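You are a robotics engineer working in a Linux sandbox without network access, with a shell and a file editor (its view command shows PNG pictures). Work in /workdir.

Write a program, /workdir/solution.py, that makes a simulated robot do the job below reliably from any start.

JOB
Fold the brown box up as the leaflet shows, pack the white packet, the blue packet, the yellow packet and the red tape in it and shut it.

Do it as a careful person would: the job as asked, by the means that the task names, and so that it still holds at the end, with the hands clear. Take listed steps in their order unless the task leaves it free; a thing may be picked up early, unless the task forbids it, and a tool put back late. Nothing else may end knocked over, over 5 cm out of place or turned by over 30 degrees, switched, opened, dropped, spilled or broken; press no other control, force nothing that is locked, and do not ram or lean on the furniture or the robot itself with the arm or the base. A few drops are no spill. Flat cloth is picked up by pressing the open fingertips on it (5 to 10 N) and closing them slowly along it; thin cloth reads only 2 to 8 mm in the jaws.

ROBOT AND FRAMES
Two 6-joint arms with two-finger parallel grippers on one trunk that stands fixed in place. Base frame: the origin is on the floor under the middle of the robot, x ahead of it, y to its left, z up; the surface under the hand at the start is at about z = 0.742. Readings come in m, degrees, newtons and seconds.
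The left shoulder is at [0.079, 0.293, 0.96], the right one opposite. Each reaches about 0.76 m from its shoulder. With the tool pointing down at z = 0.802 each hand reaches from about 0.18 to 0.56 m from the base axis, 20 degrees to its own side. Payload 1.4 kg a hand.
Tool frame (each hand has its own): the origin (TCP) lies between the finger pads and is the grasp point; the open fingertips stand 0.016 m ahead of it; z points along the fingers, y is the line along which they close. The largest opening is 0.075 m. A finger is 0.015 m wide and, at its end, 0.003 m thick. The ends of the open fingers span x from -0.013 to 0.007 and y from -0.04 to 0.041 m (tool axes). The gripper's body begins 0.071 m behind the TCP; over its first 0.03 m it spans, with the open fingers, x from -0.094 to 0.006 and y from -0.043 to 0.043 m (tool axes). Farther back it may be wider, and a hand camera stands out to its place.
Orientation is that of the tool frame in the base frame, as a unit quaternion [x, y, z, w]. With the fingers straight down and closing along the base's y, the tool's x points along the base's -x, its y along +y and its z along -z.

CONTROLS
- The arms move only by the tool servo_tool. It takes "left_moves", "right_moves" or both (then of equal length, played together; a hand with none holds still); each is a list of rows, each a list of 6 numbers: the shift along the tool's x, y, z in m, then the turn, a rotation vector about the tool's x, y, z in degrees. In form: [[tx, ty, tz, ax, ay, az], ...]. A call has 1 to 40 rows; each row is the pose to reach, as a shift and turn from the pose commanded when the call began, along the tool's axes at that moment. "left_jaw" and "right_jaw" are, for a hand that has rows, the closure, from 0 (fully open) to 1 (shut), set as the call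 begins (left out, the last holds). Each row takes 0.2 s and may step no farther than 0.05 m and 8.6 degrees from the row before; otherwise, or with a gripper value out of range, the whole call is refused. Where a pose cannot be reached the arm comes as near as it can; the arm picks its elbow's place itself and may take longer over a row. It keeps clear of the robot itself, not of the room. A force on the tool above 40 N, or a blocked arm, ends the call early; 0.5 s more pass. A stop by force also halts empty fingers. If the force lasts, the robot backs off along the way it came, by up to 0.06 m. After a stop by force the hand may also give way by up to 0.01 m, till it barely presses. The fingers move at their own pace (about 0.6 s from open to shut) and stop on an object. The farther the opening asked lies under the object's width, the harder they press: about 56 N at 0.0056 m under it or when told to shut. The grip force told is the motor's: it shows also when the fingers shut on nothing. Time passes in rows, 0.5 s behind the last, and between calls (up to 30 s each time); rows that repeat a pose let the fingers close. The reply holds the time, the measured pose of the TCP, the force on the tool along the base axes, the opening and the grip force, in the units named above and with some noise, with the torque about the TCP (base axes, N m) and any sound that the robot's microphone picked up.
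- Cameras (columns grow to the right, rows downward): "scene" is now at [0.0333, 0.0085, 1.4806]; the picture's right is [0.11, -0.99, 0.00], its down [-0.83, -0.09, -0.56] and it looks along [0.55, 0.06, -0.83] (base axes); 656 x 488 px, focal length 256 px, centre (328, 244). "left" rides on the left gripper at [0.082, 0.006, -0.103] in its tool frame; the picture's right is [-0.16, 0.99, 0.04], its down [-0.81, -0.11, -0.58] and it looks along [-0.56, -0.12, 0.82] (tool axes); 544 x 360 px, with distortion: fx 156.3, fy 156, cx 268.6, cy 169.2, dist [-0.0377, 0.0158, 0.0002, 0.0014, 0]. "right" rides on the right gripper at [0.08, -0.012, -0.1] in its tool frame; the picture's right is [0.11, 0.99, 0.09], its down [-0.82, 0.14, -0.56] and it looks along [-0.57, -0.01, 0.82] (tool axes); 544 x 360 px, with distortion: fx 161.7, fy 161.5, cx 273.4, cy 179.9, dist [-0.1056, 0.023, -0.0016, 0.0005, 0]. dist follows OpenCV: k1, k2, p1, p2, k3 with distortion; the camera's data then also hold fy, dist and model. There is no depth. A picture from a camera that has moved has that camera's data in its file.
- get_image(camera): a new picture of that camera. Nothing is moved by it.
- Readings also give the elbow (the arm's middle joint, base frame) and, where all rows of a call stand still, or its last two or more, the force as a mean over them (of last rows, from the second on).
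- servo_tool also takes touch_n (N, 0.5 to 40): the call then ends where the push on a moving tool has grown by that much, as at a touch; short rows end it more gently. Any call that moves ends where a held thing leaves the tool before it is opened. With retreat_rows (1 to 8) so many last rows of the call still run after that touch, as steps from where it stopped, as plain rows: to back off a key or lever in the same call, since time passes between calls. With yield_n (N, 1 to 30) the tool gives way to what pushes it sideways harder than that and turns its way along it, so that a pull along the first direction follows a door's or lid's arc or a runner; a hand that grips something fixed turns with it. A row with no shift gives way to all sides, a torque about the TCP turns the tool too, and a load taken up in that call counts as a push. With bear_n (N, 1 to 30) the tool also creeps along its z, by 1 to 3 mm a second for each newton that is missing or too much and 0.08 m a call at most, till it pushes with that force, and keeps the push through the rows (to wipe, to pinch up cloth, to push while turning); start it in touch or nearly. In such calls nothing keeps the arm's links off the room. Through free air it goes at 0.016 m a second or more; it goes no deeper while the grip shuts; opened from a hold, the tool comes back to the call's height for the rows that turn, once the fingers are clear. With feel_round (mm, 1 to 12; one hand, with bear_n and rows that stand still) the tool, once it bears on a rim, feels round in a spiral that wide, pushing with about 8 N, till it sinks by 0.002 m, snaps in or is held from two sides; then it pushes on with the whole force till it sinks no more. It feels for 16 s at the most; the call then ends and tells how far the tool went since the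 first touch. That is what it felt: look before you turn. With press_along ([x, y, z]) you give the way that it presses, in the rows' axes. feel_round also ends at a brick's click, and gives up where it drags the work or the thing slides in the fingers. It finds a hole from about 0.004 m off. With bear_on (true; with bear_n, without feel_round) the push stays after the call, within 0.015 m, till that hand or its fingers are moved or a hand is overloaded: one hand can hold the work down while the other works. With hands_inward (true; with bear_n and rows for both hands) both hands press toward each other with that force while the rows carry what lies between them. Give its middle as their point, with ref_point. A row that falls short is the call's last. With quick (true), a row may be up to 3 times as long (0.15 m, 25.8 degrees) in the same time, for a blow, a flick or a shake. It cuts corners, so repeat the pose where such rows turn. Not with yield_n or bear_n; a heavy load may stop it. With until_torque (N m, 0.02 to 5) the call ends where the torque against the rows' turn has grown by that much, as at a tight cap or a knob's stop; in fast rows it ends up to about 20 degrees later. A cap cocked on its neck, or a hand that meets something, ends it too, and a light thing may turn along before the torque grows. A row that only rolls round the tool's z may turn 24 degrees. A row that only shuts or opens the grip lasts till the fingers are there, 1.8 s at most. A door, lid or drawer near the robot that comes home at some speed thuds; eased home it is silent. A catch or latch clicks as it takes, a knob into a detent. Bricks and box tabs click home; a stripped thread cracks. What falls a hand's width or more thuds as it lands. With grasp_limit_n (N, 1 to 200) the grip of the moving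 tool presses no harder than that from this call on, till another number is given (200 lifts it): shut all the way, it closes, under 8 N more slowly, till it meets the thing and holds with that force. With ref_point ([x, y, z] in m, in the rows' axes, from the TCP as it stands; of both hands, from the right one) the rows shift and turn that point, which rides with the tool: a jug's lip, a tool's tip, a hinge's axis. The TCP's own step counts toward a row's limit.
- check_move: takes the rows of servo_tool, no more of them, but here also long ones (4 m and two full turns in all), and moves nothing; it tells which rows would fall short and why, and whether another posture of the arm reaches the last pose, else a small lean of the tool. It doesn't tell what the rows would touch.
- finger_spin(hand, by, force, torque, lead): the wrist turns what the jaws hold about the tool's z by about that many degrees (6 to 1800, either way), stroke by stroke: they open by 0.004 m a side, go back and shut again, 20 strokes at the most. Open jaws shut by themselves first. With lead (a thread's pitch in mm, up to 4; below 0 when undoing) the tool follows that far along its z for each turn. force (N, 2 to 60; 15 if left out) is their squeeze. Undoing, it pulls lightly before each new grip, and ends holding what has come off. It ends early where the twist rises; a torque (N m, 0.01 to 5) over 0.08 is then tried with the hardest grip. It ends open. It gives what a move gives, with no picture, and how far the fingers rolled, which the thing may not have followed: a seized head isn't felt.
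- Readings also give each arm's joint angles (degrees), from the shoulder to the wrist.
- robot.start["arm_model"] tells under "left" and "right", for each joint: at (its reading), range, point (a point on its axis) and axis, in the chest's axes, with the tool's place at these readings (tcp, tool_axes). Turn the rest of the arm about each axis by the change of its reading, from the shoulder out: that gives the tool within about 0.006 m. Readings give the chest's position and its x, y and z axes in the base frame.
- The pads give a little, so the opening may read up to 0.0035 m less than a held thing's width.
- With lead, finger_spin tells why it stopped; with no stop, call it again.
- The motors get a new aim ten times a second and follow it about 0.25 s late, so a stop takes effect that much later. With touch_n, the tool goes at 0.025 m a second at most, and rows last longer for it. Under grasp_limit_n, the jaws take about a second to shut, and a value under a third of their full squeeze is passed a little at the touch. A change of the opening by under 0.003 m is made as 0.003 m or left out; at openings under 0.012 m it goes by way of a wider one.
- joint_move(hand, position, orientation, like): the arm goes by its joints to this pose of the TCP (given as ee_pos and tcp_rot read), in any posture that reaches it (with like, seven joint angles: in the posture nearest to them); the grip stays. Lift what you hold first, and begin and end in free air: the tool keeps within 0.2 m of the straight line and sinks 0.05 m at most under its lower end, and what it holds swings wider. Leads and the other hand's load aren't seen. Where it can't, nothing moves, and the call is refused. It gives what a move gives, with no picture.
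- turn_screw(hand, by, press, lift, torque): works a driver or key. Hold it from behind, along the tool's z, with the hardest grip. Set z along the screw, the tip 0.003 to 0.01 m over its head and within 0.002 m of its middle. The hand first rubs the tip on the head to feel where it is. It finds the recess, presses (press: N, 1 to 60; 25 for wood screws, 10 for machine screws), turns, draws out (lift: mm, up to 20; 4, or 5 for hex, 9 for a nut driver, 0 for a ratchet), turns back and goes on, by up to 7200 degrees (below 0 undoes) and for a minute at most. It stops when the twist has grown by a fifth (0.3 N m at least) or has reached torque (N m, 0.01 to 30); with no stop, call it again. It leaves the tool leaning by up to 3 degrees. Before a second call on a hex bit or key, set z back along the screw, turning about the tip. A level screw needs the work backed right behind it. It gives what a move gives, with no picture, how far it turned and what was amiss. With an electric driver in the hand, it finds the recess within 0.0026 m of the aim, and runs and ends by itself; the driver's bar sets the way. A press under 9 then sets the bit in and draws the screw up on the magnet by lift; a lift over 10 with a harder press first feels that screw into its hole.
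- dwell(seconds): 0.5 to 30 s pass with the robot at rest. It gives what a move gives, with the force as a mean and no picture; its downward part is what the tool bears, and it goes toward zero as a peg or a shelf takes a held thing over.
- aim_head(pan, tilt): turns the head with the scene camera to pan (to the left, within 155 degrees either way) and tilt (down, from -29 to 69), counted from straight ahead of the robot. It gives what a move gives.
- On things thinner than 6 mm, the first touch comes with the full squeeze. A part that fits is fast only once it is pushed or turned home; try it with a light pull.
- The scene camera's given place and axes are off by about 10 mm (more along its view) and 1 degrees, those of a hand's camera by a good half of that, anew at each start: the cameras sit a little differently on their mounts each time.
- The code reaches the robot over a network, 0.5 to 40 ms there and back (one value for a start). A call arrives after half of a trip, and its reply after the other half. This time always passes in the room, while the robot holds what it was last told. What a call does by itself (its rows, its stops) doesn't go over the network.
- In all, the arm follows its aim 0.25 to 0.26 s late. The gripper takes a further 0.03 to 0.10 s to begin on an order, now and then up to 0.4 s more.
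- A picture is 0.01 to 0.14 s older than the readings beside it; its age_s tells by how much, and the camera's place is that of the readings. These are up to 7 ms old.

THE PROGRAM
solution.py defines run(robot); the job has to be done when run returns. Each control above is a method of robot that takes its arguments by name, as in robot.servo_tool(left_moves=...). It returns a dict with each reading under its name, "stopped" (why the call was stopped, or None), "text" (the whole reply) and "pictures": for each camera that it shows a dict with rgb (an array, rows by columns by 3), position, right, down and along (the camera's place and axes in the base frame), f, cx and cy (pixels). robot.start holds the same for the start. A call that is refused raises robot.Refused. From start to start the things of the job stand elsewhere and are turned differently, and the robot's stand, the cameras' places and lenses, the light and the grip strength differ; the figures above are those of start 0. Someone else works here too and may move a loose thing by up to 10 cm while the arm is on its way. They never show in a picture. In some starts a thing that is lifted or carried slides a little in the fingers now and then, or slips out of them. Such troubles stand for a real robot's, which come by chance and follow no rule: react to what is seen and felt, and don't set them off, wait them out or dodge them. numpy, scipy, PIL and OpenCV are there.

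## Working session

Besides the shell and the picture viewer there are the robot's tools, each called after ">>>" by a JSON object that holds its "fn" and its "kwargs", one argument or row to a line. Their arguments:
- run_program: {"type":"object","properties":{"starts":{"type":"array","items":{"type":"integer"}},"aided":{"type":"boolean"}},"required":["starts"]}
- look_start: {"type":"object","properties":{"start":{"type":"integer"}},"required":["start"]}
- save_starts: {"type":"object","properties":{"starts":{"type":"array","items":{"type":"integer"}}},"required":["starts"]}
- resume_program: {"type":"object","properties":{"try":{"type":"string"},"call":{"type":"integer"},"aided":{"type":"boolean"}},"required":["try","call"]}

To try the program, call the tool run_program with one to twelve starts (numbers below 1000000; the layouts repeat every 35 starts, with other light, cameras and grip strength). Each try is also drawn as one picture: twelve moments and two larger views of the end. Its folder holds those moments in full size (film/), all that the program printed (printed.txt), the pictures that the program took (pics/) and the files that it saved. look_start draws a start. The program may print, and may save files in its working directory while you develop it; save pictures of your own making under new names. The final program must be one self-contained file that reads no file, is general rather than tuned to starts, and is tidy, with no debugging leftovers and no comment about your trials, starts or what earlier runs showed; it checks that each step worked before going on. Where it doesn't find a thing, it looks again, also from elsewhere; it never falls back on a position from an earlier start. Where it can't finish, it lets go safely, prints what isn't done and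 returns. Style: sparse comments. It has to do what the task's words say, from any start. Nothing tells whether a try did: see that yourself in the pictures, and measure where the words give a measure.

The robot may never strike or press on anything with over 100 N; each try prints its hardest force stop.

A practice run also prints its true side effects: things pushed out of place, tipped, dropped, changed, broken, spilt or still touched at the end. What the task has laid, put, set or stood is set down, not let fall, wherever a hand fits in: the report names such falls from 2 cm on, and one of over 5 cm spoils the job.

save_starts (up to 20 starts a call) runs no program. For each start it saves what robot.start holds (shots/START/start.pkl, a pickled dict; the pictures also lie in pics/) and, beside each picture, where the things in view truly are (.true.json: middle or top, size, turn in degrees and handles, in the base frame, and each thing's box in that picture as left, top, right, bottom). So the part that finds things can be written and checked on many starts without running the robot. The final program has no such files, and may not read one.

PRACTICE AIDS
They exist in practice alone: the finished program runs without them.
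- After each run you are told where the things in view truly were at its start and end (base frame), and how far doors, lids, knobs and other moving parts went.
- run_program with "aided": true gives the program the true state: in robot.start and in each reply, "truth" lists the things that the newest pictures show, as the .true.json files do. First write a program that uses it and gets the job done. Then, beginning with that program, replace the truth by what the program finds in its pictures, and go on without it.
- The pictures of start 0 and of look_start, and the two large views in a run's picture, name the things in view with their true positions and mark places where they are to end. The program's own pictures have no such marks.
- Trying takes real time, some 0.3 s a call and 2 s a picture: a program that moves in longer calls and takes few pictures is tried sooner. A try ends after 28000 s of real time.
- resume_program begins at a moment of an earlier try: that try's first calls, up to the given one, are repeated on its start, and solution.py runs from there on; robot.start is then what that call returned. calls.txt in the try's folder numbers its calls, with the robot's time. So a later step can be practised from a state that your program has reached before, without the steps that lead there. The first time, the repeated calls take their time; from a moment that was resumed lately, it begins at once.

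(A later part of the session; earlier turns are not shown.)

```bash
cd /workdir && ls && wc dev/*.py
```

```text
dev
pics
runs
shots
solution.py
start0
view
    39    114   2031 dev/aided.py
   121    723   5998 dev/arm.py
    67    425   3567 dev/body.py
    18     97   1015 dev/brief.py
     7     14    228 dev/build.py
   116    687   5657 dev/carton.py
    83    492   6071 dev/dbg.py
   406   2737  23961 dev/fold.py
   114    473   4777 dev/job.py
    91    256   2158 dev/kin.py
    37    116   1739 dev/mock.py
     8     28    325 dev/mont.py
   161   1081   9930 dev/pack.py
   261   1735  14551 dev/plan.py
   122    746   6622 dev/rig.py
    15     65    805 dev/show.py
    19     82   1046 dev/st1.py
    14     60    840 dev/t1.py
    11     35    447 dev/t2.py
     9     32    437 dev/t3.py
    13     57    697 dev/t4.py
   167   1079   8570 dev/vis.py
    81    542   4642 dev/watch.py
     6     18    253 dev/x1.py
     4     11    206 dev/x2.py
    27     85   1873 dev/x3.py
     4     11    136 dev/x4.py
     7     20    345 dev/x5.py
    11     40    589 dev/x6.py
  2039  11861 109516 total
```

```bash
cd /workdir && cat dev/carton.py dev/body.py
```

```text
from body import *

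# ---------------------------------------------------------------- the box

CARD = 3.0


def mirrored(half):
    return np.vstack([half, (np.array(half) * [-1, 1])[::-1]])


def rim(polygon, step=5):
    """Points (mm) along a counter-clockwise polygon, with the directions of its edges."""
    points, ways = [], []
    for a, b in zip(polygon, np.roll(polygon, -1, 0)):
        count = int(np.linalg.norm(b - a) / step)
        for k in range(count if count > 1 else 0):
            points.append([*(a + (b - a) * (k + 0.5) / count), 0])
            ways.append([*unit(b - a), 0])
    return np.array(points), np.array(ways)


class Panel:
    """A part of the blank, in mm as it lies flat. Its hinge's frame has x along the crease and y out into the panel."""

    def __init__(self, parent, crease, out, outline):
        self.parent, self.outline = parent, np.array(outline, float)
        self.hinge = frame(np.r_[crease, 0] * MM, np.stack([np.cross(out, UP), out, UP], 1))
        self.length = np.max((self.outline - crease) @ out[:2])
        edges = np.roll(self.outline, -1, 0) - self.outline
        normals = unit(edges[:, ::-1] * [1, -1])
        self.lines = np.c_[normals, -(normals * self.outline).sum(1)]
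        grid = corners(*(np.arange(a, b, 12) for a, b in zip(self.outline.min(0), self.outline.max(0))), [0])
        self.points = np.vstack([rim(self.outline, 8)[0], np.c_[self.outline, 0 * edges[:, 0]],
                                 grid[self.outside(grid) < -5]]) * MM

    @lru_cache(4096)
    def turned(self, angle):
        return about(self.hinge[:3, 3], self.hinge[:3, 0], angle)

    def outside(self, points):
        return (points[..., :2] @ self.lines[:, :2].T + self.lines[:, 2]).max(-1)


def cut_blank():
    panels = {
        "floor": Panel(None, (0, 0), EY, mirrored([[91.5, -96.6], [91.5, 96.6]])),
        "front wall": Panel("floor", (0, -96.6), -EY, mirrored([[93, -147.7], [93, -96.6]])),
        "wall top": Panel("front wall", (0, -147.7), -EY, mirrored([[88.7, -154.3], [88.7, -147.7]])),
        "inner wall": Panel("wall top", (0, -154.3), -EY, mirrored([[86.3, -205], [88.7, -154.3]])),
        "back wall": Panel("floor", (0, 96.6), EY, mirrored([[92, 96.6], [92, 147.6]])),
        "lid": Panel("back wall", (0, 147.6), EY, mirrored([[87.5, 147.6], [87.5, 330]])),
        "flap": Panel("lid", (0, 330), EY, mirrored([[83.5, 330], [71, 373]]))}
    for side, sign in (("right ", 1), ("left ", -1)):
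        for name, parent, crease, out, outline in (
                ("side", "floor", (91.5, 0), EX, [[91.5, -93], [142.5, -93], [142.5, 93], [91.5, 93]]),
                ("front ear", side + "side", (118, -93), -EY, [[94.5, -154.5], [130, -154.5], [141, -133], [141, -93], [94.5, -93]]),
                ("back ear", side + "side", (118, 93), EY, [[94.5, 93], [141, 93], [141, 131], [130, 151], [94.5, 151]]),
                ("wing", "lid", (87.5, 253), EX, [[87.5, 152], [100, 157], [112, 168], [122, 182], [131, 200], [131, 307], [87.5, 323]])):
            flip = np.array([sign, 1])
            panels[side + name] = Panel(parent, crease * flip, out * [sign, 1, 1], (outline * flip)[::sign])
    return panels


PANELS = cut_blank()


class Carton:
    """The box: the pose of its floor and the angles of its creases."""

    def __init__(self, pose, angles=None):
        self.pose, self.angles, self.frames = pose, {**dict.fromkeys(PANELS, 0.0), **(angles or {})}, {None: pose}
        for name, panel in PANELS.items():
            self.frames[name] = self.frames[panel.parent] @ panel.turned(self.angles[name])

    def bent(self, angles):
        return Carton(self.pose, {**self.angles, **angles})

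    def moved(self, motion):
        return Carton(motion @ self.pose, self.angles)

    def crease(self, name):
        """A panel's hinge, length and angle. The wall's top counts to both the walls that it joins."""
        panel = PANELS["wall top" if name == "inner wall" else name]
        hinge = self.frames[panel.parent] @ panel.hinge
        last, reach = ("wall top", 8) if name == "front wall" else (name, PANELS[name].length)
        edge = apply(invert(hinge) @ self.frames[last] @ PANELS[last].hinge, reach * MM * EY) / MM
        return hinge, np.hypot(*edge[1:]), np.degrees(np.arctan2(-edge[1], edge[2])) + 90

    def cloud(self, names=PANELS):
        return np.vstack([np.zeros((0, 3))] + [apply(self.frames[name], PANELS[name].points) for name in names])


def family(name):
    """A panel with those that hang on it."""
    return {name}.union(*(family(child) for child, panel in PANELS.items() if panel.parent == name))


# ---------------------------------------------------------------- the things to pack

SIZES = {"white packet": (58, 46, 22), "blue packet": (58, 42, 21), "yellow packet": (55, 36, 20), "red tape": (54, 54, 19)}


class Thing:
    """A packet or the tape. Its pose is that of the middle of its underside."""

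    def __init__(self, name, pose, size=None):
        self.name, self.pose, self.size = name, pose, np.array(SIZES[name] if size is None else size, float)
        self.round = self.size[0] == self.size[1]
        spokes = np.arange(0, 360, 30) if self.round else np.arange(45, 360, 90)
        self.outline = np.c_[cosd(spokes), sind(spokes)] * self.size[:2] / (2 if self.round else np.sqrt(2))
        edge = np.vstack([rim(self.outline)[0], np.c_[self.outline, 0 * spokes]])
        self.cloud = apply(pose, np.vstack([edge * share + self.size[2] * level * UP for share, level in ((1, 0.4), (1, 1), (0.5, 1))]) * MM)

    def moved(self, motion):
        return Thing(self.name, motion @ self.pose, self.size)
from arm import *

# ---------------------------------------------------------------- the robot's shape


def corners(xs, ys, zs):
    return np.array([[x, y, z] for x in xs for y in ys for z in zs], float)


FINGER = np.vstack([corners((-7.5, 7.5), (0, 3), [0]), corners((-60, 7.5), (0, 22), [-72])]) * MM
PALM = corners((-94, 7), (-48, 48), (-87, -112)) * MM
KNUCKLE = np.vstack([corners((-44, 7.5), (0, 17), [-48]), corners((-90, 7.5), (0, 26), (-70, -87))]) * MM
CAMERA = np.vstack([corners((66, 100), (-20, 20), (-104, -140)), corners([0], (-12, 12), (-125, -150))]) * MM
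TRUNK = np.array([[[-0.1, -0.43, 0.79], [0.152, 0.43, 0.862]]] +
                 [[[-0.02, y - 0.06, 0.86], [0.125, y + 0.06, 0.99]] for y in (-0.293, 0.293)])


class Solid:
    def __init__(self, points):
        self.points, self.planes = points, np.unique(ConvexHull(points).equations.round(6), axis=0)

    def distance(self, points):
        return np.min((points @ self.planes[:, :3].T + self.planes[:, 3]).max(1), initial=1)


JAW_PARTS, HAND_PARTS = [Solid(FINGER), Solid(KNUCKLE)], [Solid(PALM), Solid(CAMERA)]


class Shape:
    """An arm in one posture: its hand as convex solids, the rest as a chain of balls."""

    RADII = np.r_[[0.042] * 7, [0.04] * 7, [0.036] * 6]

    def __init__(self, arm, angles, opening, base=np.eye(4)):
        links = base @ np.array(arm.links(angles))
        self.pose, self.opening = links[5] @ arm.tool, opening
        shoulder, elbow, fore = (apply(links[j], arm.points[j]) for j in (1, 2, 3))
        wrist, palm = apply(links[3], arm.wrist), apply(self.pose, [-0.044, 0, -0.135])
        self.balls = np.vstack([np.linspace(shoulder, elbow, 7),
                                np.linspace(apply(links[2], arm.points[2] + [0.03, 0, 0.055]), fore, 7),
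                                np.linspace(wrist, palm, 3), apply(links[3], arm.wrist + [[0, 0, 0.035], [0.035, 0, 0], [0.03, 0, 0.04]])])
        jaw = np.vstack([FINGER, KNUCKLE]) + EY * opening / 2
        self.corners = apply(self.pose, np.vstack([jaw[:4], jaw[:4] * [1, -1, 1], jaw[4:], jaw[4:] * [1, -1, 1], PALM, CAMERA]))

    def bodies(self):
        """Convex bodies that cover the arm."""
        cube = corners((-1, 1), (-1, 1), (-1, 1)) * 0.034
        jaws = [(part + EY * self.opening / 2) * [1, sign, 1] for part in (FINGER, KNUCKLE) for sign in (1, -1)]
        return [apply(self.pose, part) for part in (*jaws, PALM, CAMERA)] + \
            [np.vstack([self.balls[a] + cube, self.balls[b] + cube]) for a, b in ((0, 6), (6, 7), (7, 13), (13, 19), (18, 19), (17, 16))]

    def distance(self, points, fingers=True):
        local = apply(invert(self.pose), points)
        local = local[np.linalg.norm(local - [0, 0, -0.08], axis=1) < 0.18]
        folded = np.c_[local[:, 0], np.abs(local[:, 1]) - self.opening / 2, local[:, 2]]
        folded = folded[fingers | (folded[:, 1] > MM)]
        return min(*(part.distance(local) for part in HAND_PARTS), *(part.distance(folded) for part in JAW_PARTS[not fingers:]),
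                   np.min(cdist(points, self.balls) - self.RADII, initial=1))

    def from_trunk(self):
        points = np.vstack([self.corners, self.balls[10:]])[:, None]
        away = np.linalg.norm(points - np.clip(points, TRUNK[:, 0], TRUNK[:, 1]), axis=2).min(1)
        return np.min(away - np.r_[np.zeros(len(self.corners)), self.RADII[10:]])

    def from_arm(self, other):
        return min(self.distance(other.corners), other.distance(self.corners),
                   self.distance(other.balls) - 0.04, other.distance(self.balls) - 0.04)
```

```bash
cd /workdir && cat dev/fold.py
```

```text
from watch import *

# ---------------------------------------------------------------- folding

SIDES = ("left side", "right side")
FRONT = family("front wall") | {"left front ear", "right front ear"}
STANDING = {"front wall": 90, "wall top": 90, "inner wall": 90}
CREASED = {"front wall": 10, "wall top": 51, "inner wall": 8}
NUDGED = {"left front ear": 125, "right front ear": 125}
# The inner fingertip's way (mm out from the front crease and up), the hand's tilt, the inner wall's bend, and newtons in and down.
ROLL = ((-27, 66, -44, 60, 3, 1), (-30, 61, -35, 70, 2, 3), (-32, 56, -24, 82, 2, 5), (-32.5, 50, -17, 94, 1, 7), (-32.5, 42, -10, 110, 1, 7),
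        (-32.5, 33, 0, 125, 1, 6), (-32.5, 23, 0, 136, 0, 5), (-32.5, 13, 0, 145, 0, 4))
SPRING = 0.6  # the share of its bend that a crease keeps


class Folder(Watcher):
    """Each move is a generator: it plans up to its yield, raising NoWay if it can't, and acts after it."""

    def stroke(self, name, held):
        """Bends a panel on, to the held angle at most: one fingertip pins the card behind the crease, the other takes the panel along."""
        _, length, angle = self.box.crease(name)
        pin = (-min(length + 7, 67 - length * cosd(angle)), CARD / 2)
        held = min(held, 50 - 2.5 * pin[0], 115 if name in SIDES else 180)
        depth = CARD / 2 - np.dot([sind(held), -cosd(held)], pin)
        low, share, press = (-3.5 - min(self.whim, 0.5) * 1.5, 0.08, 31) if angle < 9 else (0, 0, 25)
        touched, nudged = (STANDING, NUDGED) if name in STANDING else ({name, PANELS[name].parent}, {})

        def end(way):
            if held < 90 + way.tilt:
                return way.tilt, length * cosd(held - way.tilt) - pin[0] * cosd(way.tilt)
            width = max(depth / sind(180 - held + way.tilt), -pin[0] - 24)
            return np.degrees(np.arcsin(depth / width)) + held - 180, width

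        def path(way):
            start = way.at(pin, low, 75, press, share)
            bends = ((length * cosd(angle) - pin[0] - 2, angle + 1.2 * way.tilt), (end(way)[1], held))[:1 + (angle > 20)]
            return [start.backed(0.025 + length * sind(angle) * MM), start, way.at(pin, 0, 75).backed(0.075)] + \
                [way.at(pin, way.tilt, width, press).but(box=self.box.bent({name: self.box.angles[name] + bend - angle, **nudged}))
                 for width, bend in bends]

        places = (0, -15, 15, -30, 30) if "wing" in name else (0, -22, 22, -36, 36, -50, 50)
        ways = self.straddles(name, places, (0, -12, 12, -22, 22, -30, 30), (30, 26, 22))
        way = first(self.ranked(ways, path, {"floor", *touched}), "the " + name)
        yield way

        def tilt_to(tilts, closer, **options):
            width = arm.opening / MM
            self.go(arm, *(way.at(pin, tilt, max(width - closer / 2, narrowest), press, -0.01, 0.003 * tilt) for tilt in tilts),
                    jaws={arm: max(width - closer, narrowest) * MM}, **options); self.say('tilt', way)
            return narrowest + 1.5 < arm.opening / MM < width - 1.5

        arm, (last, narrowest) = way.arm, end(way)
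        self.park(self.other(arm))
        self.land(arm, *way.path[:2]); self.say('press', way)
        width = length * cosd(angle) - pin[0]
        jaws = {arm: (width - 11) * MM}
        self.go(arm, way.at(pin, low, width, press, share, drag=-low), jaws=jaws, grasp_limit_n=16 if low else 11, wait=6); self.say('squeeze', way)
        if low:  # A flat panel is lifted by friction alone, and its edge creeps off the pad unless that is done quickly.
            self.go(arm, *(way.at(pin, tilt, min(width, arm.opening / MM), min(press, 39 - tilt / 2), drag=-low * (tilt < 20)) for tilt in [low] * 5 + [*np.linspace(3.5, way.tilt, 6)]),
                    jaws=jaws, grasp_limit_n=22); self.say('break', way)
            press = 24
        else:
            tilt_to(np.linspace(3, way.tilt, 8), 14, grasp_limit_n=11)
        for _ in range(6 * (angle > 20)):
            if not tilt_to([way.tilt] * 2, 11, grasp_limit_n=11 if arm.opening > -pin[0] * MM else 15):
                break
        width = arm.opening / MM
        tilt = last if width < narrowest + 3 else way.tilt
        self.go(arm, way.at(pin, tilt, width, press, 0.3 * (tilt < way.tilt), 0.1), jaws=None, wait=32); self.say('held', way)
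        for share, force in ((0.15, 12), (0.5, 6), (0.75, 0)):
            self.go(arm, way.at(np.add(pin, (0, 3 * (not force))), tilt * (1 - share), width + share * (75 - width), force), grasp_limit_n=200)
        self.go(arm, way.path[2])
        self.watch(arm, {name: self.box.angles[name] + min(20, SPRING * held - angle)})

    def lay_over(self, name, held):
        """Pinches a raised panel's edge and presses it over."""
        def pinch(way, bend, opening=0, load=1):
            tilt = np.clip(bend - 90, 0, way.tilt)
            tip = np.array([[cosd(bend), cosd(tilt)], [sind(bend), sind(tilt)]]) @ [length - 8 - 4 * abs(sind(way.lean)), -opening / 2]
            press = load * np.interp(bend, (70, 90, 130, 150), (0, 9, 17, 22 if name in SIDES else 12))
            return way.at(tip, tilt, opening, press).but(box=self.box.bent({name: bend}))

        def path(way):
            start, end = pinch(way, angle, 32, 0), pinch(way, 95, 26, 0)
            return [start.backed(0.04), start, pinch(way, angle, 0, 0), pinch(way, 120), pinch(way, held), end, end.backed(0.04)]

        _, length, angle = self.box.crease(name)
        ways = self.straddles(name, (0, -25, 25, -50, 50)[:3 if "wing" in name else 5], (0, -12, 12, -22, 22, -30, 30), (28, 22, 16))
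        way = first(self.ranked(ways, path, family(name)), "the " + name)
        yield way

        arm = way.arm
        self.park(self.other(arm))
        self.travel(arm, way.path[0])
        self.go(arm, way.path[1])
        self.settle(arm, arm.goal)
        self.go(arm, Stance(arm.goal), grasp_limit_n=25, wait=6); self.say('pinch', way)
        for bends in np.split(np.linspace(angle, held, 21), 3):
            radius = np.hypot(*apply(invert(way.hinge), arm.pose[:3, 3])[1:]) / MM
            if arm.opening < 0.0015 or radius > length + 2:
                raise Setback(f"the {name} slips from the fingers")
            self.go(arm, *(pinch(way, bend) for bend in bends), jaws=None); self.say('over', way)
        self.dwell(7); self.say('held', way)
        self.go(arm, *(pinch(way, 95 + (held - 95) * load, 0, load) for load in np.linspace(0.9, 0, 10)), jaws=None); self.say('back', way)
        self.go(arm, way.path[-2], grasp_limit_n=200, wait=3)
        self.go(arm, way.path[-1])
        self.watch(arm, {name: SPRING * held})

    def fold_ear(self, name, held):
        """Pushes an ear round its crease while the other hand holds the box down."""
        hinge, _, angle = self.box.crease(name)
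        point = (-3 * np.sign(hinge[2, 0]), 46)

        def push(way, bend, force=0.0):
            return way.against(self.box.bent({name: bend}), name, point, force)

        def path(way):
            stances = [push(way, bend) for bend in np.linspace(angle - 15, held, 6)]
            return [stances[0].shifted(0.045 * UP).but(box=None), *stances, push(way, 0.45 * held).shifted(0.045 * UP)]

        ways = self.pokes(hinge[:3, 3])
        for way in ways:
            way.cost += max(0, 1 + 2 * way.axes[:, 0] @ hinge[:3, 1]) + ((way.arm is self.left) != ("front" in name))
        spots = list(product((0, -35, 35), (255, 200, 125) if "front" in name else (-122, -175, -60)))
        way, pin = first(self.pinned(self.ranked(ways, path, {name}), spots, 12), "the " + name)
        yield way, pin

        arm = way.arm
        self.park(arm)
        self.land(pin.arm, pin.path[0], pin.path[-1])
        self.travel(arm, way.path[0])
        self.go(arm, way.path[1]); self.say('start', arm)
        self.go(arm, *[push(way, bend, bend / 120) for bend in np.linspace(angle - 15, held, 24)[1:]])
        self.dwell(7); self.say('held', arm)
        self.go(arm, *[push(way, bend) for bend in np.linspace(held, 0.45 * held, 10)[1:]], way.path[-1])
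        self.leave(pin.arm, pin.path[0])
        self.park(pin.arm)
        self.watch(arm, {name: SPRING * held})

    def behind(self, way, wall, mark, opening, force=0.0):
        """The outer pad against the front wall or the panels on it, its tip level with a mark that far (mm) from the floor."""
        bends = np.cumsum([wall, self.box.angles["wall top"], self.box.angles["inner wall"]])
        ends = np.cumsum([0] + [PANELS[name].length for name in STANDING])
        chain = np.vstack([[0, 0], np.cumsum(np.diff(ends)[:, None] * np.c_[cosd(bends), sind(bends)], 0)])
        profile = np.vstack([[np.interp(mark, ends, line) for line in chain.T], chain[ends > mark]])
        across, back = turn(way.tilt * UP)[:2, :2].T
        tip = across * (np.max(profile @ across) + CARD / 2) + back * (profile[0] @ back)
        tip += back * max(0, 3 - tip[1]) / back[1]
        push = way.hinge[:3, :3] @ turn(135 * EX) @ unit(np.r_[0, profile[np.argmax(profile @ across)]]) * force
        return way.at(tip - across * opening, way.tilt, opening).but(push=push, box=self.box.bent({"front wall": wall}))

    def raise_front(self):
        """Lifts the inner wall's edge, so that the front wall's crease gives, while the other hand holds the floor down."""
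        def path(way):
            start = self.behind(way, wall, 92, 30).shifted(0.008 * way.hinge[:3, 1])
            end = self.behind(way, 42, 92, 50).shifted(0.012 * way.hinge[:3, 1])
            return [start.backed(0.04), start, *(self.behind(way, bend, 92, 50, 4) for bend in np.linspace(wall, 76, 8)), end, end.backed(0.04)]

        wall = self.box.angles["front wall"]
        ways = self.straddles("front wall", (0, -25, 25, -50), (0, -12, 12, -24), (-36, -42))
        way, pin = first(self.pinned(self.ranked(ways, path, STANDING), list(product((0, 35), (10, -20, 35))), 18), "the inner wall")
        yield way, pin

        arm = way.arm
        self.park(pin.arm)
        self.travel(arm, way.path[0])
        self.land(pin.arm, pin.path[0], pin.path[-1])
        self.go(arm, way.path[1])
        self.settle(arm, arm.goal); self.say('under', way)
        self.go(arm, way.path[2].but(push=-3 * way.hinge[:3, 1]), speed=0.02, wait=1); self.say('under', way)
        self.go(arm, *way.path[2:-2], speed=0.04)
        self.dwell(7); self.say('held', way)
        self.go(arm, *way.path[-2:])
        self.leave(pin.arm, pin.path[0])
        self.park(pin.arm)
        self.watch(arm, {"front wall": 42})

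    def crease_top(self):
        """Clamps the wall's top flat with the inner wall and tilts both, so that the first of its two creases gives first."""
        def clamp(way, bend, load=0.0):
            wall, bend = np.interp(bend, (-50, 0, 42), (86, 36, 2)), max(bend, 0)
            box = self.box.bent({"front wall": wall, "wall top": 0.85 * bend, "inner wall": 0.15 * bend, **NUDGED})
            tip = turn(wall * UP)[:2, :2] @ [np.interp(bend, (40, 100), (46, 49)), CARD / 2]
            press = np.interp(bend, (50, 80), (25, 20)) * load
            return way.at(tip, wall + bend - 90, np.interp(bend, (0, 40, 100), (3, 6, 3)), press, 0.2, 0.4 * load).but(box=box)

        def loose(way, box, angle, height):
            crease = apply(invert(way.hinge) @ box.frames["wall top"], PANELS["wall top"].hinge[:3, 3])[1:] / MM
            return way.at(crease + turn(angle * UP)[:2, :2] @ [height, 18], angle - 90, 30).but(box=box)

        def path(way):
            start, end = loose(way, self.box, slope, -5), loose(way, self.box.bent(CREASED), 72, 8)
            return [start.backed(0.08), start, *(clamp(way, bend, bend > 0) for bend in (36 - slope, 0, 42, 80, 88 + way.tilt)), end, end.backed(0.07)]

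        slope = self.box.angles["front wall"] + self.box.crease("inner wall")[2] / 2
        ways = self.straddles("front wall", (0, -12, 12, -26, 26, -42, 42), (0, -10, 10, -20, 20, -28, 28), (5,))
        way = first(self.ranked(ways, path, STANDING), "the inner wall")
        yield way

        arm = way.arm
        self.park(self.other(arm))
        self.travel(arm, way.path[0])
        self.go(arm, way.path[1])
        self.settle(arm, arm.goal); self.say('around', way)
        self.go(arm, way.path[2], jaws={arm: 0}, grasp_limit_n=200, wait=3); self.say('clamp', way)
        self.go(arm, *(clamp(way, bend, np.clip(bend / 14, 0, 1)) for bend in np.linspace(36 - slope, 42, 16)), jaws=None, wait=6); self.say('flat', way)
        if (arm.pose - arm.goal)[2, 3] > 0.01:
            raise Setback("the front wall doesn't go down")
        self.go(arm, *(clamp(way, bend, 1) for bend in np.linspace(34, 88 + way.tilt, 18)), jaws=None); self.say('bend', way)
        self.dwell(8); self.say('held', way)
        self.go(arm, *(clamp(way, 70 + (18 + way.tilt) * load, load) for load in np.linspace(0.85, 0.2, 6)), jaws=None); self.say('back', way)
        self.go(arm, clamp(way, 75).but(opening=0.02), wait=3)
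        self.go(arm, *way.path[-2:])
        self.watch(arm, CREASED)

    def roll_front(self):
        """One finger stands the front wall up and backs it, the other turns the inner wall down."""
        def path(way):
            start = self.behind(way, wall, 40, 75).shifted(0.008 * way.hinge[:3, 1])
            stances = [self.behind(way, bend, 40, 75) for bend in np.linspace(wall, 86, 7)]
            stances += [self.behind(way, 86, 40, opening) for opening in (69, 63, 57, 51, 45)]
            for *tip, tilt, bend, drag, press in ROLL:
                box = self.box.bent({"front wall": 90, "wall top": min(0.8 * bend, 90), "inner wall": max(0.2 * bend, bend - 90)})
                stances.append(way.at(tip, tilt, 38, press, drag=drag).but(box=box))
            return [start.shifted(0.06 * way.hinge[:3, 1] + 0.06 * UP), start, *stances, stances[-1].backed(0.07)]

        wall = self.box.angles["front wall"]
        ways = self.straddles("front wall", (0, -25, 25, -45), (0, -12, 12, -24), (-46,), [self.left])
        way, pin = first(self.pinned(self.ranked(ways, path, FRONT | {"floor"}), list(product((0, 35), (0, 20))), 22), "the front wall")
        yield way, pin

        arm, self.clicks = way.arm, 0
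        self.park(pin.arm)
        self.travel(arm, way.path[0])
        self.land(pin.arm, pin.path[0], pin.path[-1])
        self.go(arm, way.path[1], grasp_limit_n=200)
        for stance in way.path[2:14]:
            self.insist(arm, stance, 11, "the front wall"); self.say('lift', way)
        for stance in way.path[14:-1]:
            self.go(arm, stance, speed=0.03, wait=2); self.say('roll', way)
            if (arm.pose - arm.goal)[2, 3] > 0.02:
                raise Setback("the inner wall jams")
        self.insist(arm, stance, 13, "the inner wall"); self.say('more', way)
        self.squeeze_front(way)
        self.leave(pin.arm, pin.path[0])
        self.park(arm)
        self.watch(pin.arm, STANDING)

    def squeeze_front(self, way):
        """Presses the walls' feet together, then rubs the inner wall down so that its tabs enter their slots."""
        def around(height, opening=0, press=0):
            return way.at((-8.5, height), 0, 10, press, 0.5).but(opening=opening * MM)

        arm = way.arm
        self.go(arm, around(12), grasp_limit_n=200, wait=5); self.say('squeezed', way)
        for limit in (12, 9, 7, 5):
            self.go(arm, around(8, 0, 8), grasp_limit_n=limit, wait=5); self.say('eased', way)
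        self.go(arm, around(6), jaws=None)
        self.go(arm, around(6, 30), grasp_limit_n=200, wait=3); self.say('open', way)
        self.lift_off(arm, around(6, 30).backed(0.07))

    def mend_front(self):
        """Squeezes the standing front walls once more."""
        def path(way):
            return [way.at((-20, 12), 0, 32).backed(distance) for distance in (0.07, 0)]

        way = first(self.ranked(self.straddles("front wall", (0, -25, 25), (0, -12, 12, -24, 24)), path, FRONT | {"floor"}), "the front wall")
        yield way

        self.park(self.other(way.arm))
        self.travel(way.arm, way.path[0])
        self.go(way.arm, way.path[1])
        self.squeeze_front(way)
        self.watch(way.arm, STANDING)

    def lock_front(self, along):
        """Presses the tabs home, with the fingertips' edge across the wall's top."""
        def path(way):
            stance = Stance(frame(apply(self.box.pose, np.array([along, -92, 55]) * MM), way.axes), 0, -28 * UP)
            return [stance.shifted(0.035 * UP), stance]

        ways = [way for arm in self.arms for way in self.squared(arm, (-5, -15, -25), spins=(90, -90))]
        way = first(self.ranked(ways, path, FRONT), "the front wall's top")
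        yield way

        self.park(self.other(way.arm))
        self.land(way.arm, *way.path); self.say('ridge', way.arm)
        self.go(way.arm, way.path[1].but(push=-31 * UP), wait=20); self.say('ridge', way.arm)
        self.leave(way.arm, way.path[0])
        self.watch(way.arm, STANDING)

    def raise_back(self):
        """Draws the back wall up by the taut lid, so that its crease gives first, and then pushes both over."""
        def bent(total):
            lid = max(total - 90, min(total / 4, 10))
            return self.box.bent({"back wall": total - lid, "lid": lid, "flap": 70})

        def pull(way):
            def grip(bend, force=0.0):
                box = self.box.bent({"back wall": bend, "lid": 0, "flap": self.box.angles["flap"] + 4})
                return way.around(box, "flap", 18).but(push=box.frames["lid"][:3, :3] @ [0, force, force / 4])

            start, end = way.around(self.box, "flap", 18, 24), grip(way.tilt)
            return [start.backed(0.04), start, way.around(self.box, "flap", 18),
                    *(grip(bend, 4) for bend in np.linspace(self.box.angles["back wall"], way.tilt, 7)[1:]),
                    end, end.but(opening=0.03), end.but(opening=0.03).backed(0.04)]

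        def push(way, total):
            reach = np.interp(total, (10, 25, 50, 80), (170, 165, 160, 70))
            return way.against(bent(total), "lid", (way.along, reach), palm=True).but(box=bent(total + 6))

        def shove(way):
            start = push(way, 12).shifted(0.02 * self.box.pose[:3, 1])
            return [start.backed(0.05), start] + [push(way, total) for total in (12, 25, 50, 80, 105, 130)] + [push(way, 50).backed(0.05)]

        pulls = self.straddles("flap", (0, 30, -30), (0, -15, 15, -30, 30), (60, 50, 42), [self.right])
        puller = first(self.ranked(pulls, pull, family("lid")), "the flap")
        shoves = [way for along in (0, 40) for way in self.squared(self.right, (-40, -34), along=along)]
        pusher = first(self.ranked(shoves, shove, family("back wall")), "the lid")
        pin = first(self.pins(puller, list(product((0, 35), (-45, -25, -60))), 16, puller.path[3:-3:2] + pusher.path[-3:-1]), "the box's floor")
        yield puller, pusher, pin

        arm = self.right
        self.park(pin.arm)
        self.travel(arm, puller.path[0])
        self.land(pin.arm, pin.path[0], pin.path[-1])
        self.go(arm, puller.path[1])
        self.go(arm, puller.path[2], wait=3); self.say('pinch', arm)
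        self.go(arm, *puller.path[3:-3], speed=0.05)
        self.dwell(7); self.say('drawn', arm)
        for stance in puller.path[-3:]:
            self.go(arm, stance, wait=1)
        self.box = bent(25)
        self.travel(arm, pusher.path[0])
        self.go(arm, *pusher.path[1:3], speed=0.04); self.say('under', arm)
        self.go(arm, *[push(pusher, total) for total in range(15, 131, 5)])
        self.dwell(7); self.say('held', arm)
        self.go(arm, *[push(pusher, total) for total in range(125, 45, -5)], pusher.path[-1])
        self.box = self.box.bent({"back wall": 43, "lid": 16})
        self.leave(pin.arm, pin.path[0])
        self.park(arm)
        self.watch(pin.arm, {"back wall": 43, "lid": 16})

    def shut(self):
        """One hand pushes the lid over; the other is first a stop before the box, then tucks the flap in."""
        def bent(total, flap=55):
            wall = np.interp(total, (0, 64, 125), (0, 45, 90))
            return self.box.bent({"back wall": wall, "lid": total - wall, "flap": flap})

        def push(way, total, force=0.0):
            reach = np.interp(total, (50, 80, 150), (160, 66, 60)) if total < 150 else 52 / sind(total - 90)
            return way.against(bent(total), "lid", (way.along, reach), force, True, 0.066)

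        def tuck(way, total, flap):
            box, upward = bent(total, flap), way.axes[:, 1] * np.sign(way.axes[2, 1])
            return Stance(frame(apply(box.frames["flap"], [way.along * MM, 0.361, -0.0015]) + upward * 0.0375, way.axes), 0.075, box=box)

        def pushes(way):
            return [push(way, start).backed(0.05), *(push(way, total, 2) for total in (start, 80, 110, 140, 167)),
                    push(way, 180, 12), push(way, 180).backed(0.05)]

        def stops(way):
            stance = way.at(apply(self.box.pose, [way.along * MM, -0.102, -0.002]), 8)
            return [stance.backed(0.07).but(box=bent(140)), stance.but(box=bent(140))]

        def tucks(way):
            return [tuck(way, 152, 50).backed(0.02), tuck(way, 154, 55), tuck(way, 159, 92), tuck(way, 167.5, 101)]

        start = np.clip(self.box.angles["back wall"] + self.box.angles["lid"] - 14, 45, 100)
        touched = set(SIZES) | family("back wall")
        lid, stop, flap = first(((lid, stop, flap) for along in (0, 25)
                                 for lid in self.ranked(self.squared(self.right, (-36,), (0, 8, -8), along=along), pushes, touched)
                                 for flap in islice(self.ranked(self.squared(self.left, (25, 32, 40), (0, 10, -10), along=along), tucks, touched | FRONT, lid.path[4:6]), 1)
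                                 for stop in self.ranked(self.squared(self.left, (35, 42, 28), along=along), stops, touched | FRONT | {"floor"}, lid.path[4:5])),
                                "the lid")
        yield lid, stop, flap

        def both(upper, lower):
            force = self.left.push + 0.8 * self.left.lack()
            force[2] = np.clip(force[2], -2, 1)
            self.move({self.right: [(upper.pose, upper.push - force * [1, 1, 0, 0, 0, 0])], self.left: [(lower.pose, force)]}, speed=0.03, wait=1); self.say('both', self.left)

        self.park(self.right)
        self.land(self.left, *stop.path)
        self.travel(self.right, lid.path[0])
        self.go(self.right, *[push(lid, total, np.interp(total, (78, 135), (0, 2))) for total in np.linspace(start, 140, 20)], speed=0.06); self.say('round', self.right)
        self.leave(self.left, stop.path[0])
        self.watch(self.left, {"back wall": 90, "lid": 50})
        self.go(self.right, *[push(lid, total, 2) for total in (145, 150, 156)], speed=0.04); self.say('lid', self.right)
        self.box = bent(156)
        self.travel(self.left, tuck(flap, 152, 50).backed(0.02))
        self.go(self.left, tuck(flap, 154, 55))
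        for angle in (58, 64, 70, 76, 82, 88, 92, 92):
            both(push(lid, 154), tuck(flap, 159, angle))
        for total in (162, 165, 167.5):
            both(push(lid, total - 3), tuck(flap, total, 92))
        for angle in (95, 98, 101, 104, 107):
            both(push(lid, 165), tuck(flap, 167.5, angle))
        both(push(lid, 169, 5), tuck(flap, 168, angle))
        away = tuck(flap, 168, angle).shifted(0.005 * UP - 0.008 * self.box.pose[:3, 1])
        self.go(self.left, away, away.backed(0.05), speed=0.04); self.say('away', self.left)
        self.go(self.right, *[push(lid, total, 5) for total in (174, 177, 180)], push(lid, 180, 12), speed=0.03, wait=10); self.say('press', self.right)
        self.go(self.right, push(lid, 180), push(lid, 180).shifted(0.004 * (UP + self.box.pose[:3, 1])), push(lid, 180).backed(0.05), speed=0.02)
        self.box = bent(180, 90)
        self.park(self.right)
        self.watch(self.left, {"back wall": 90, "lid": 90, "flap": 90})
```

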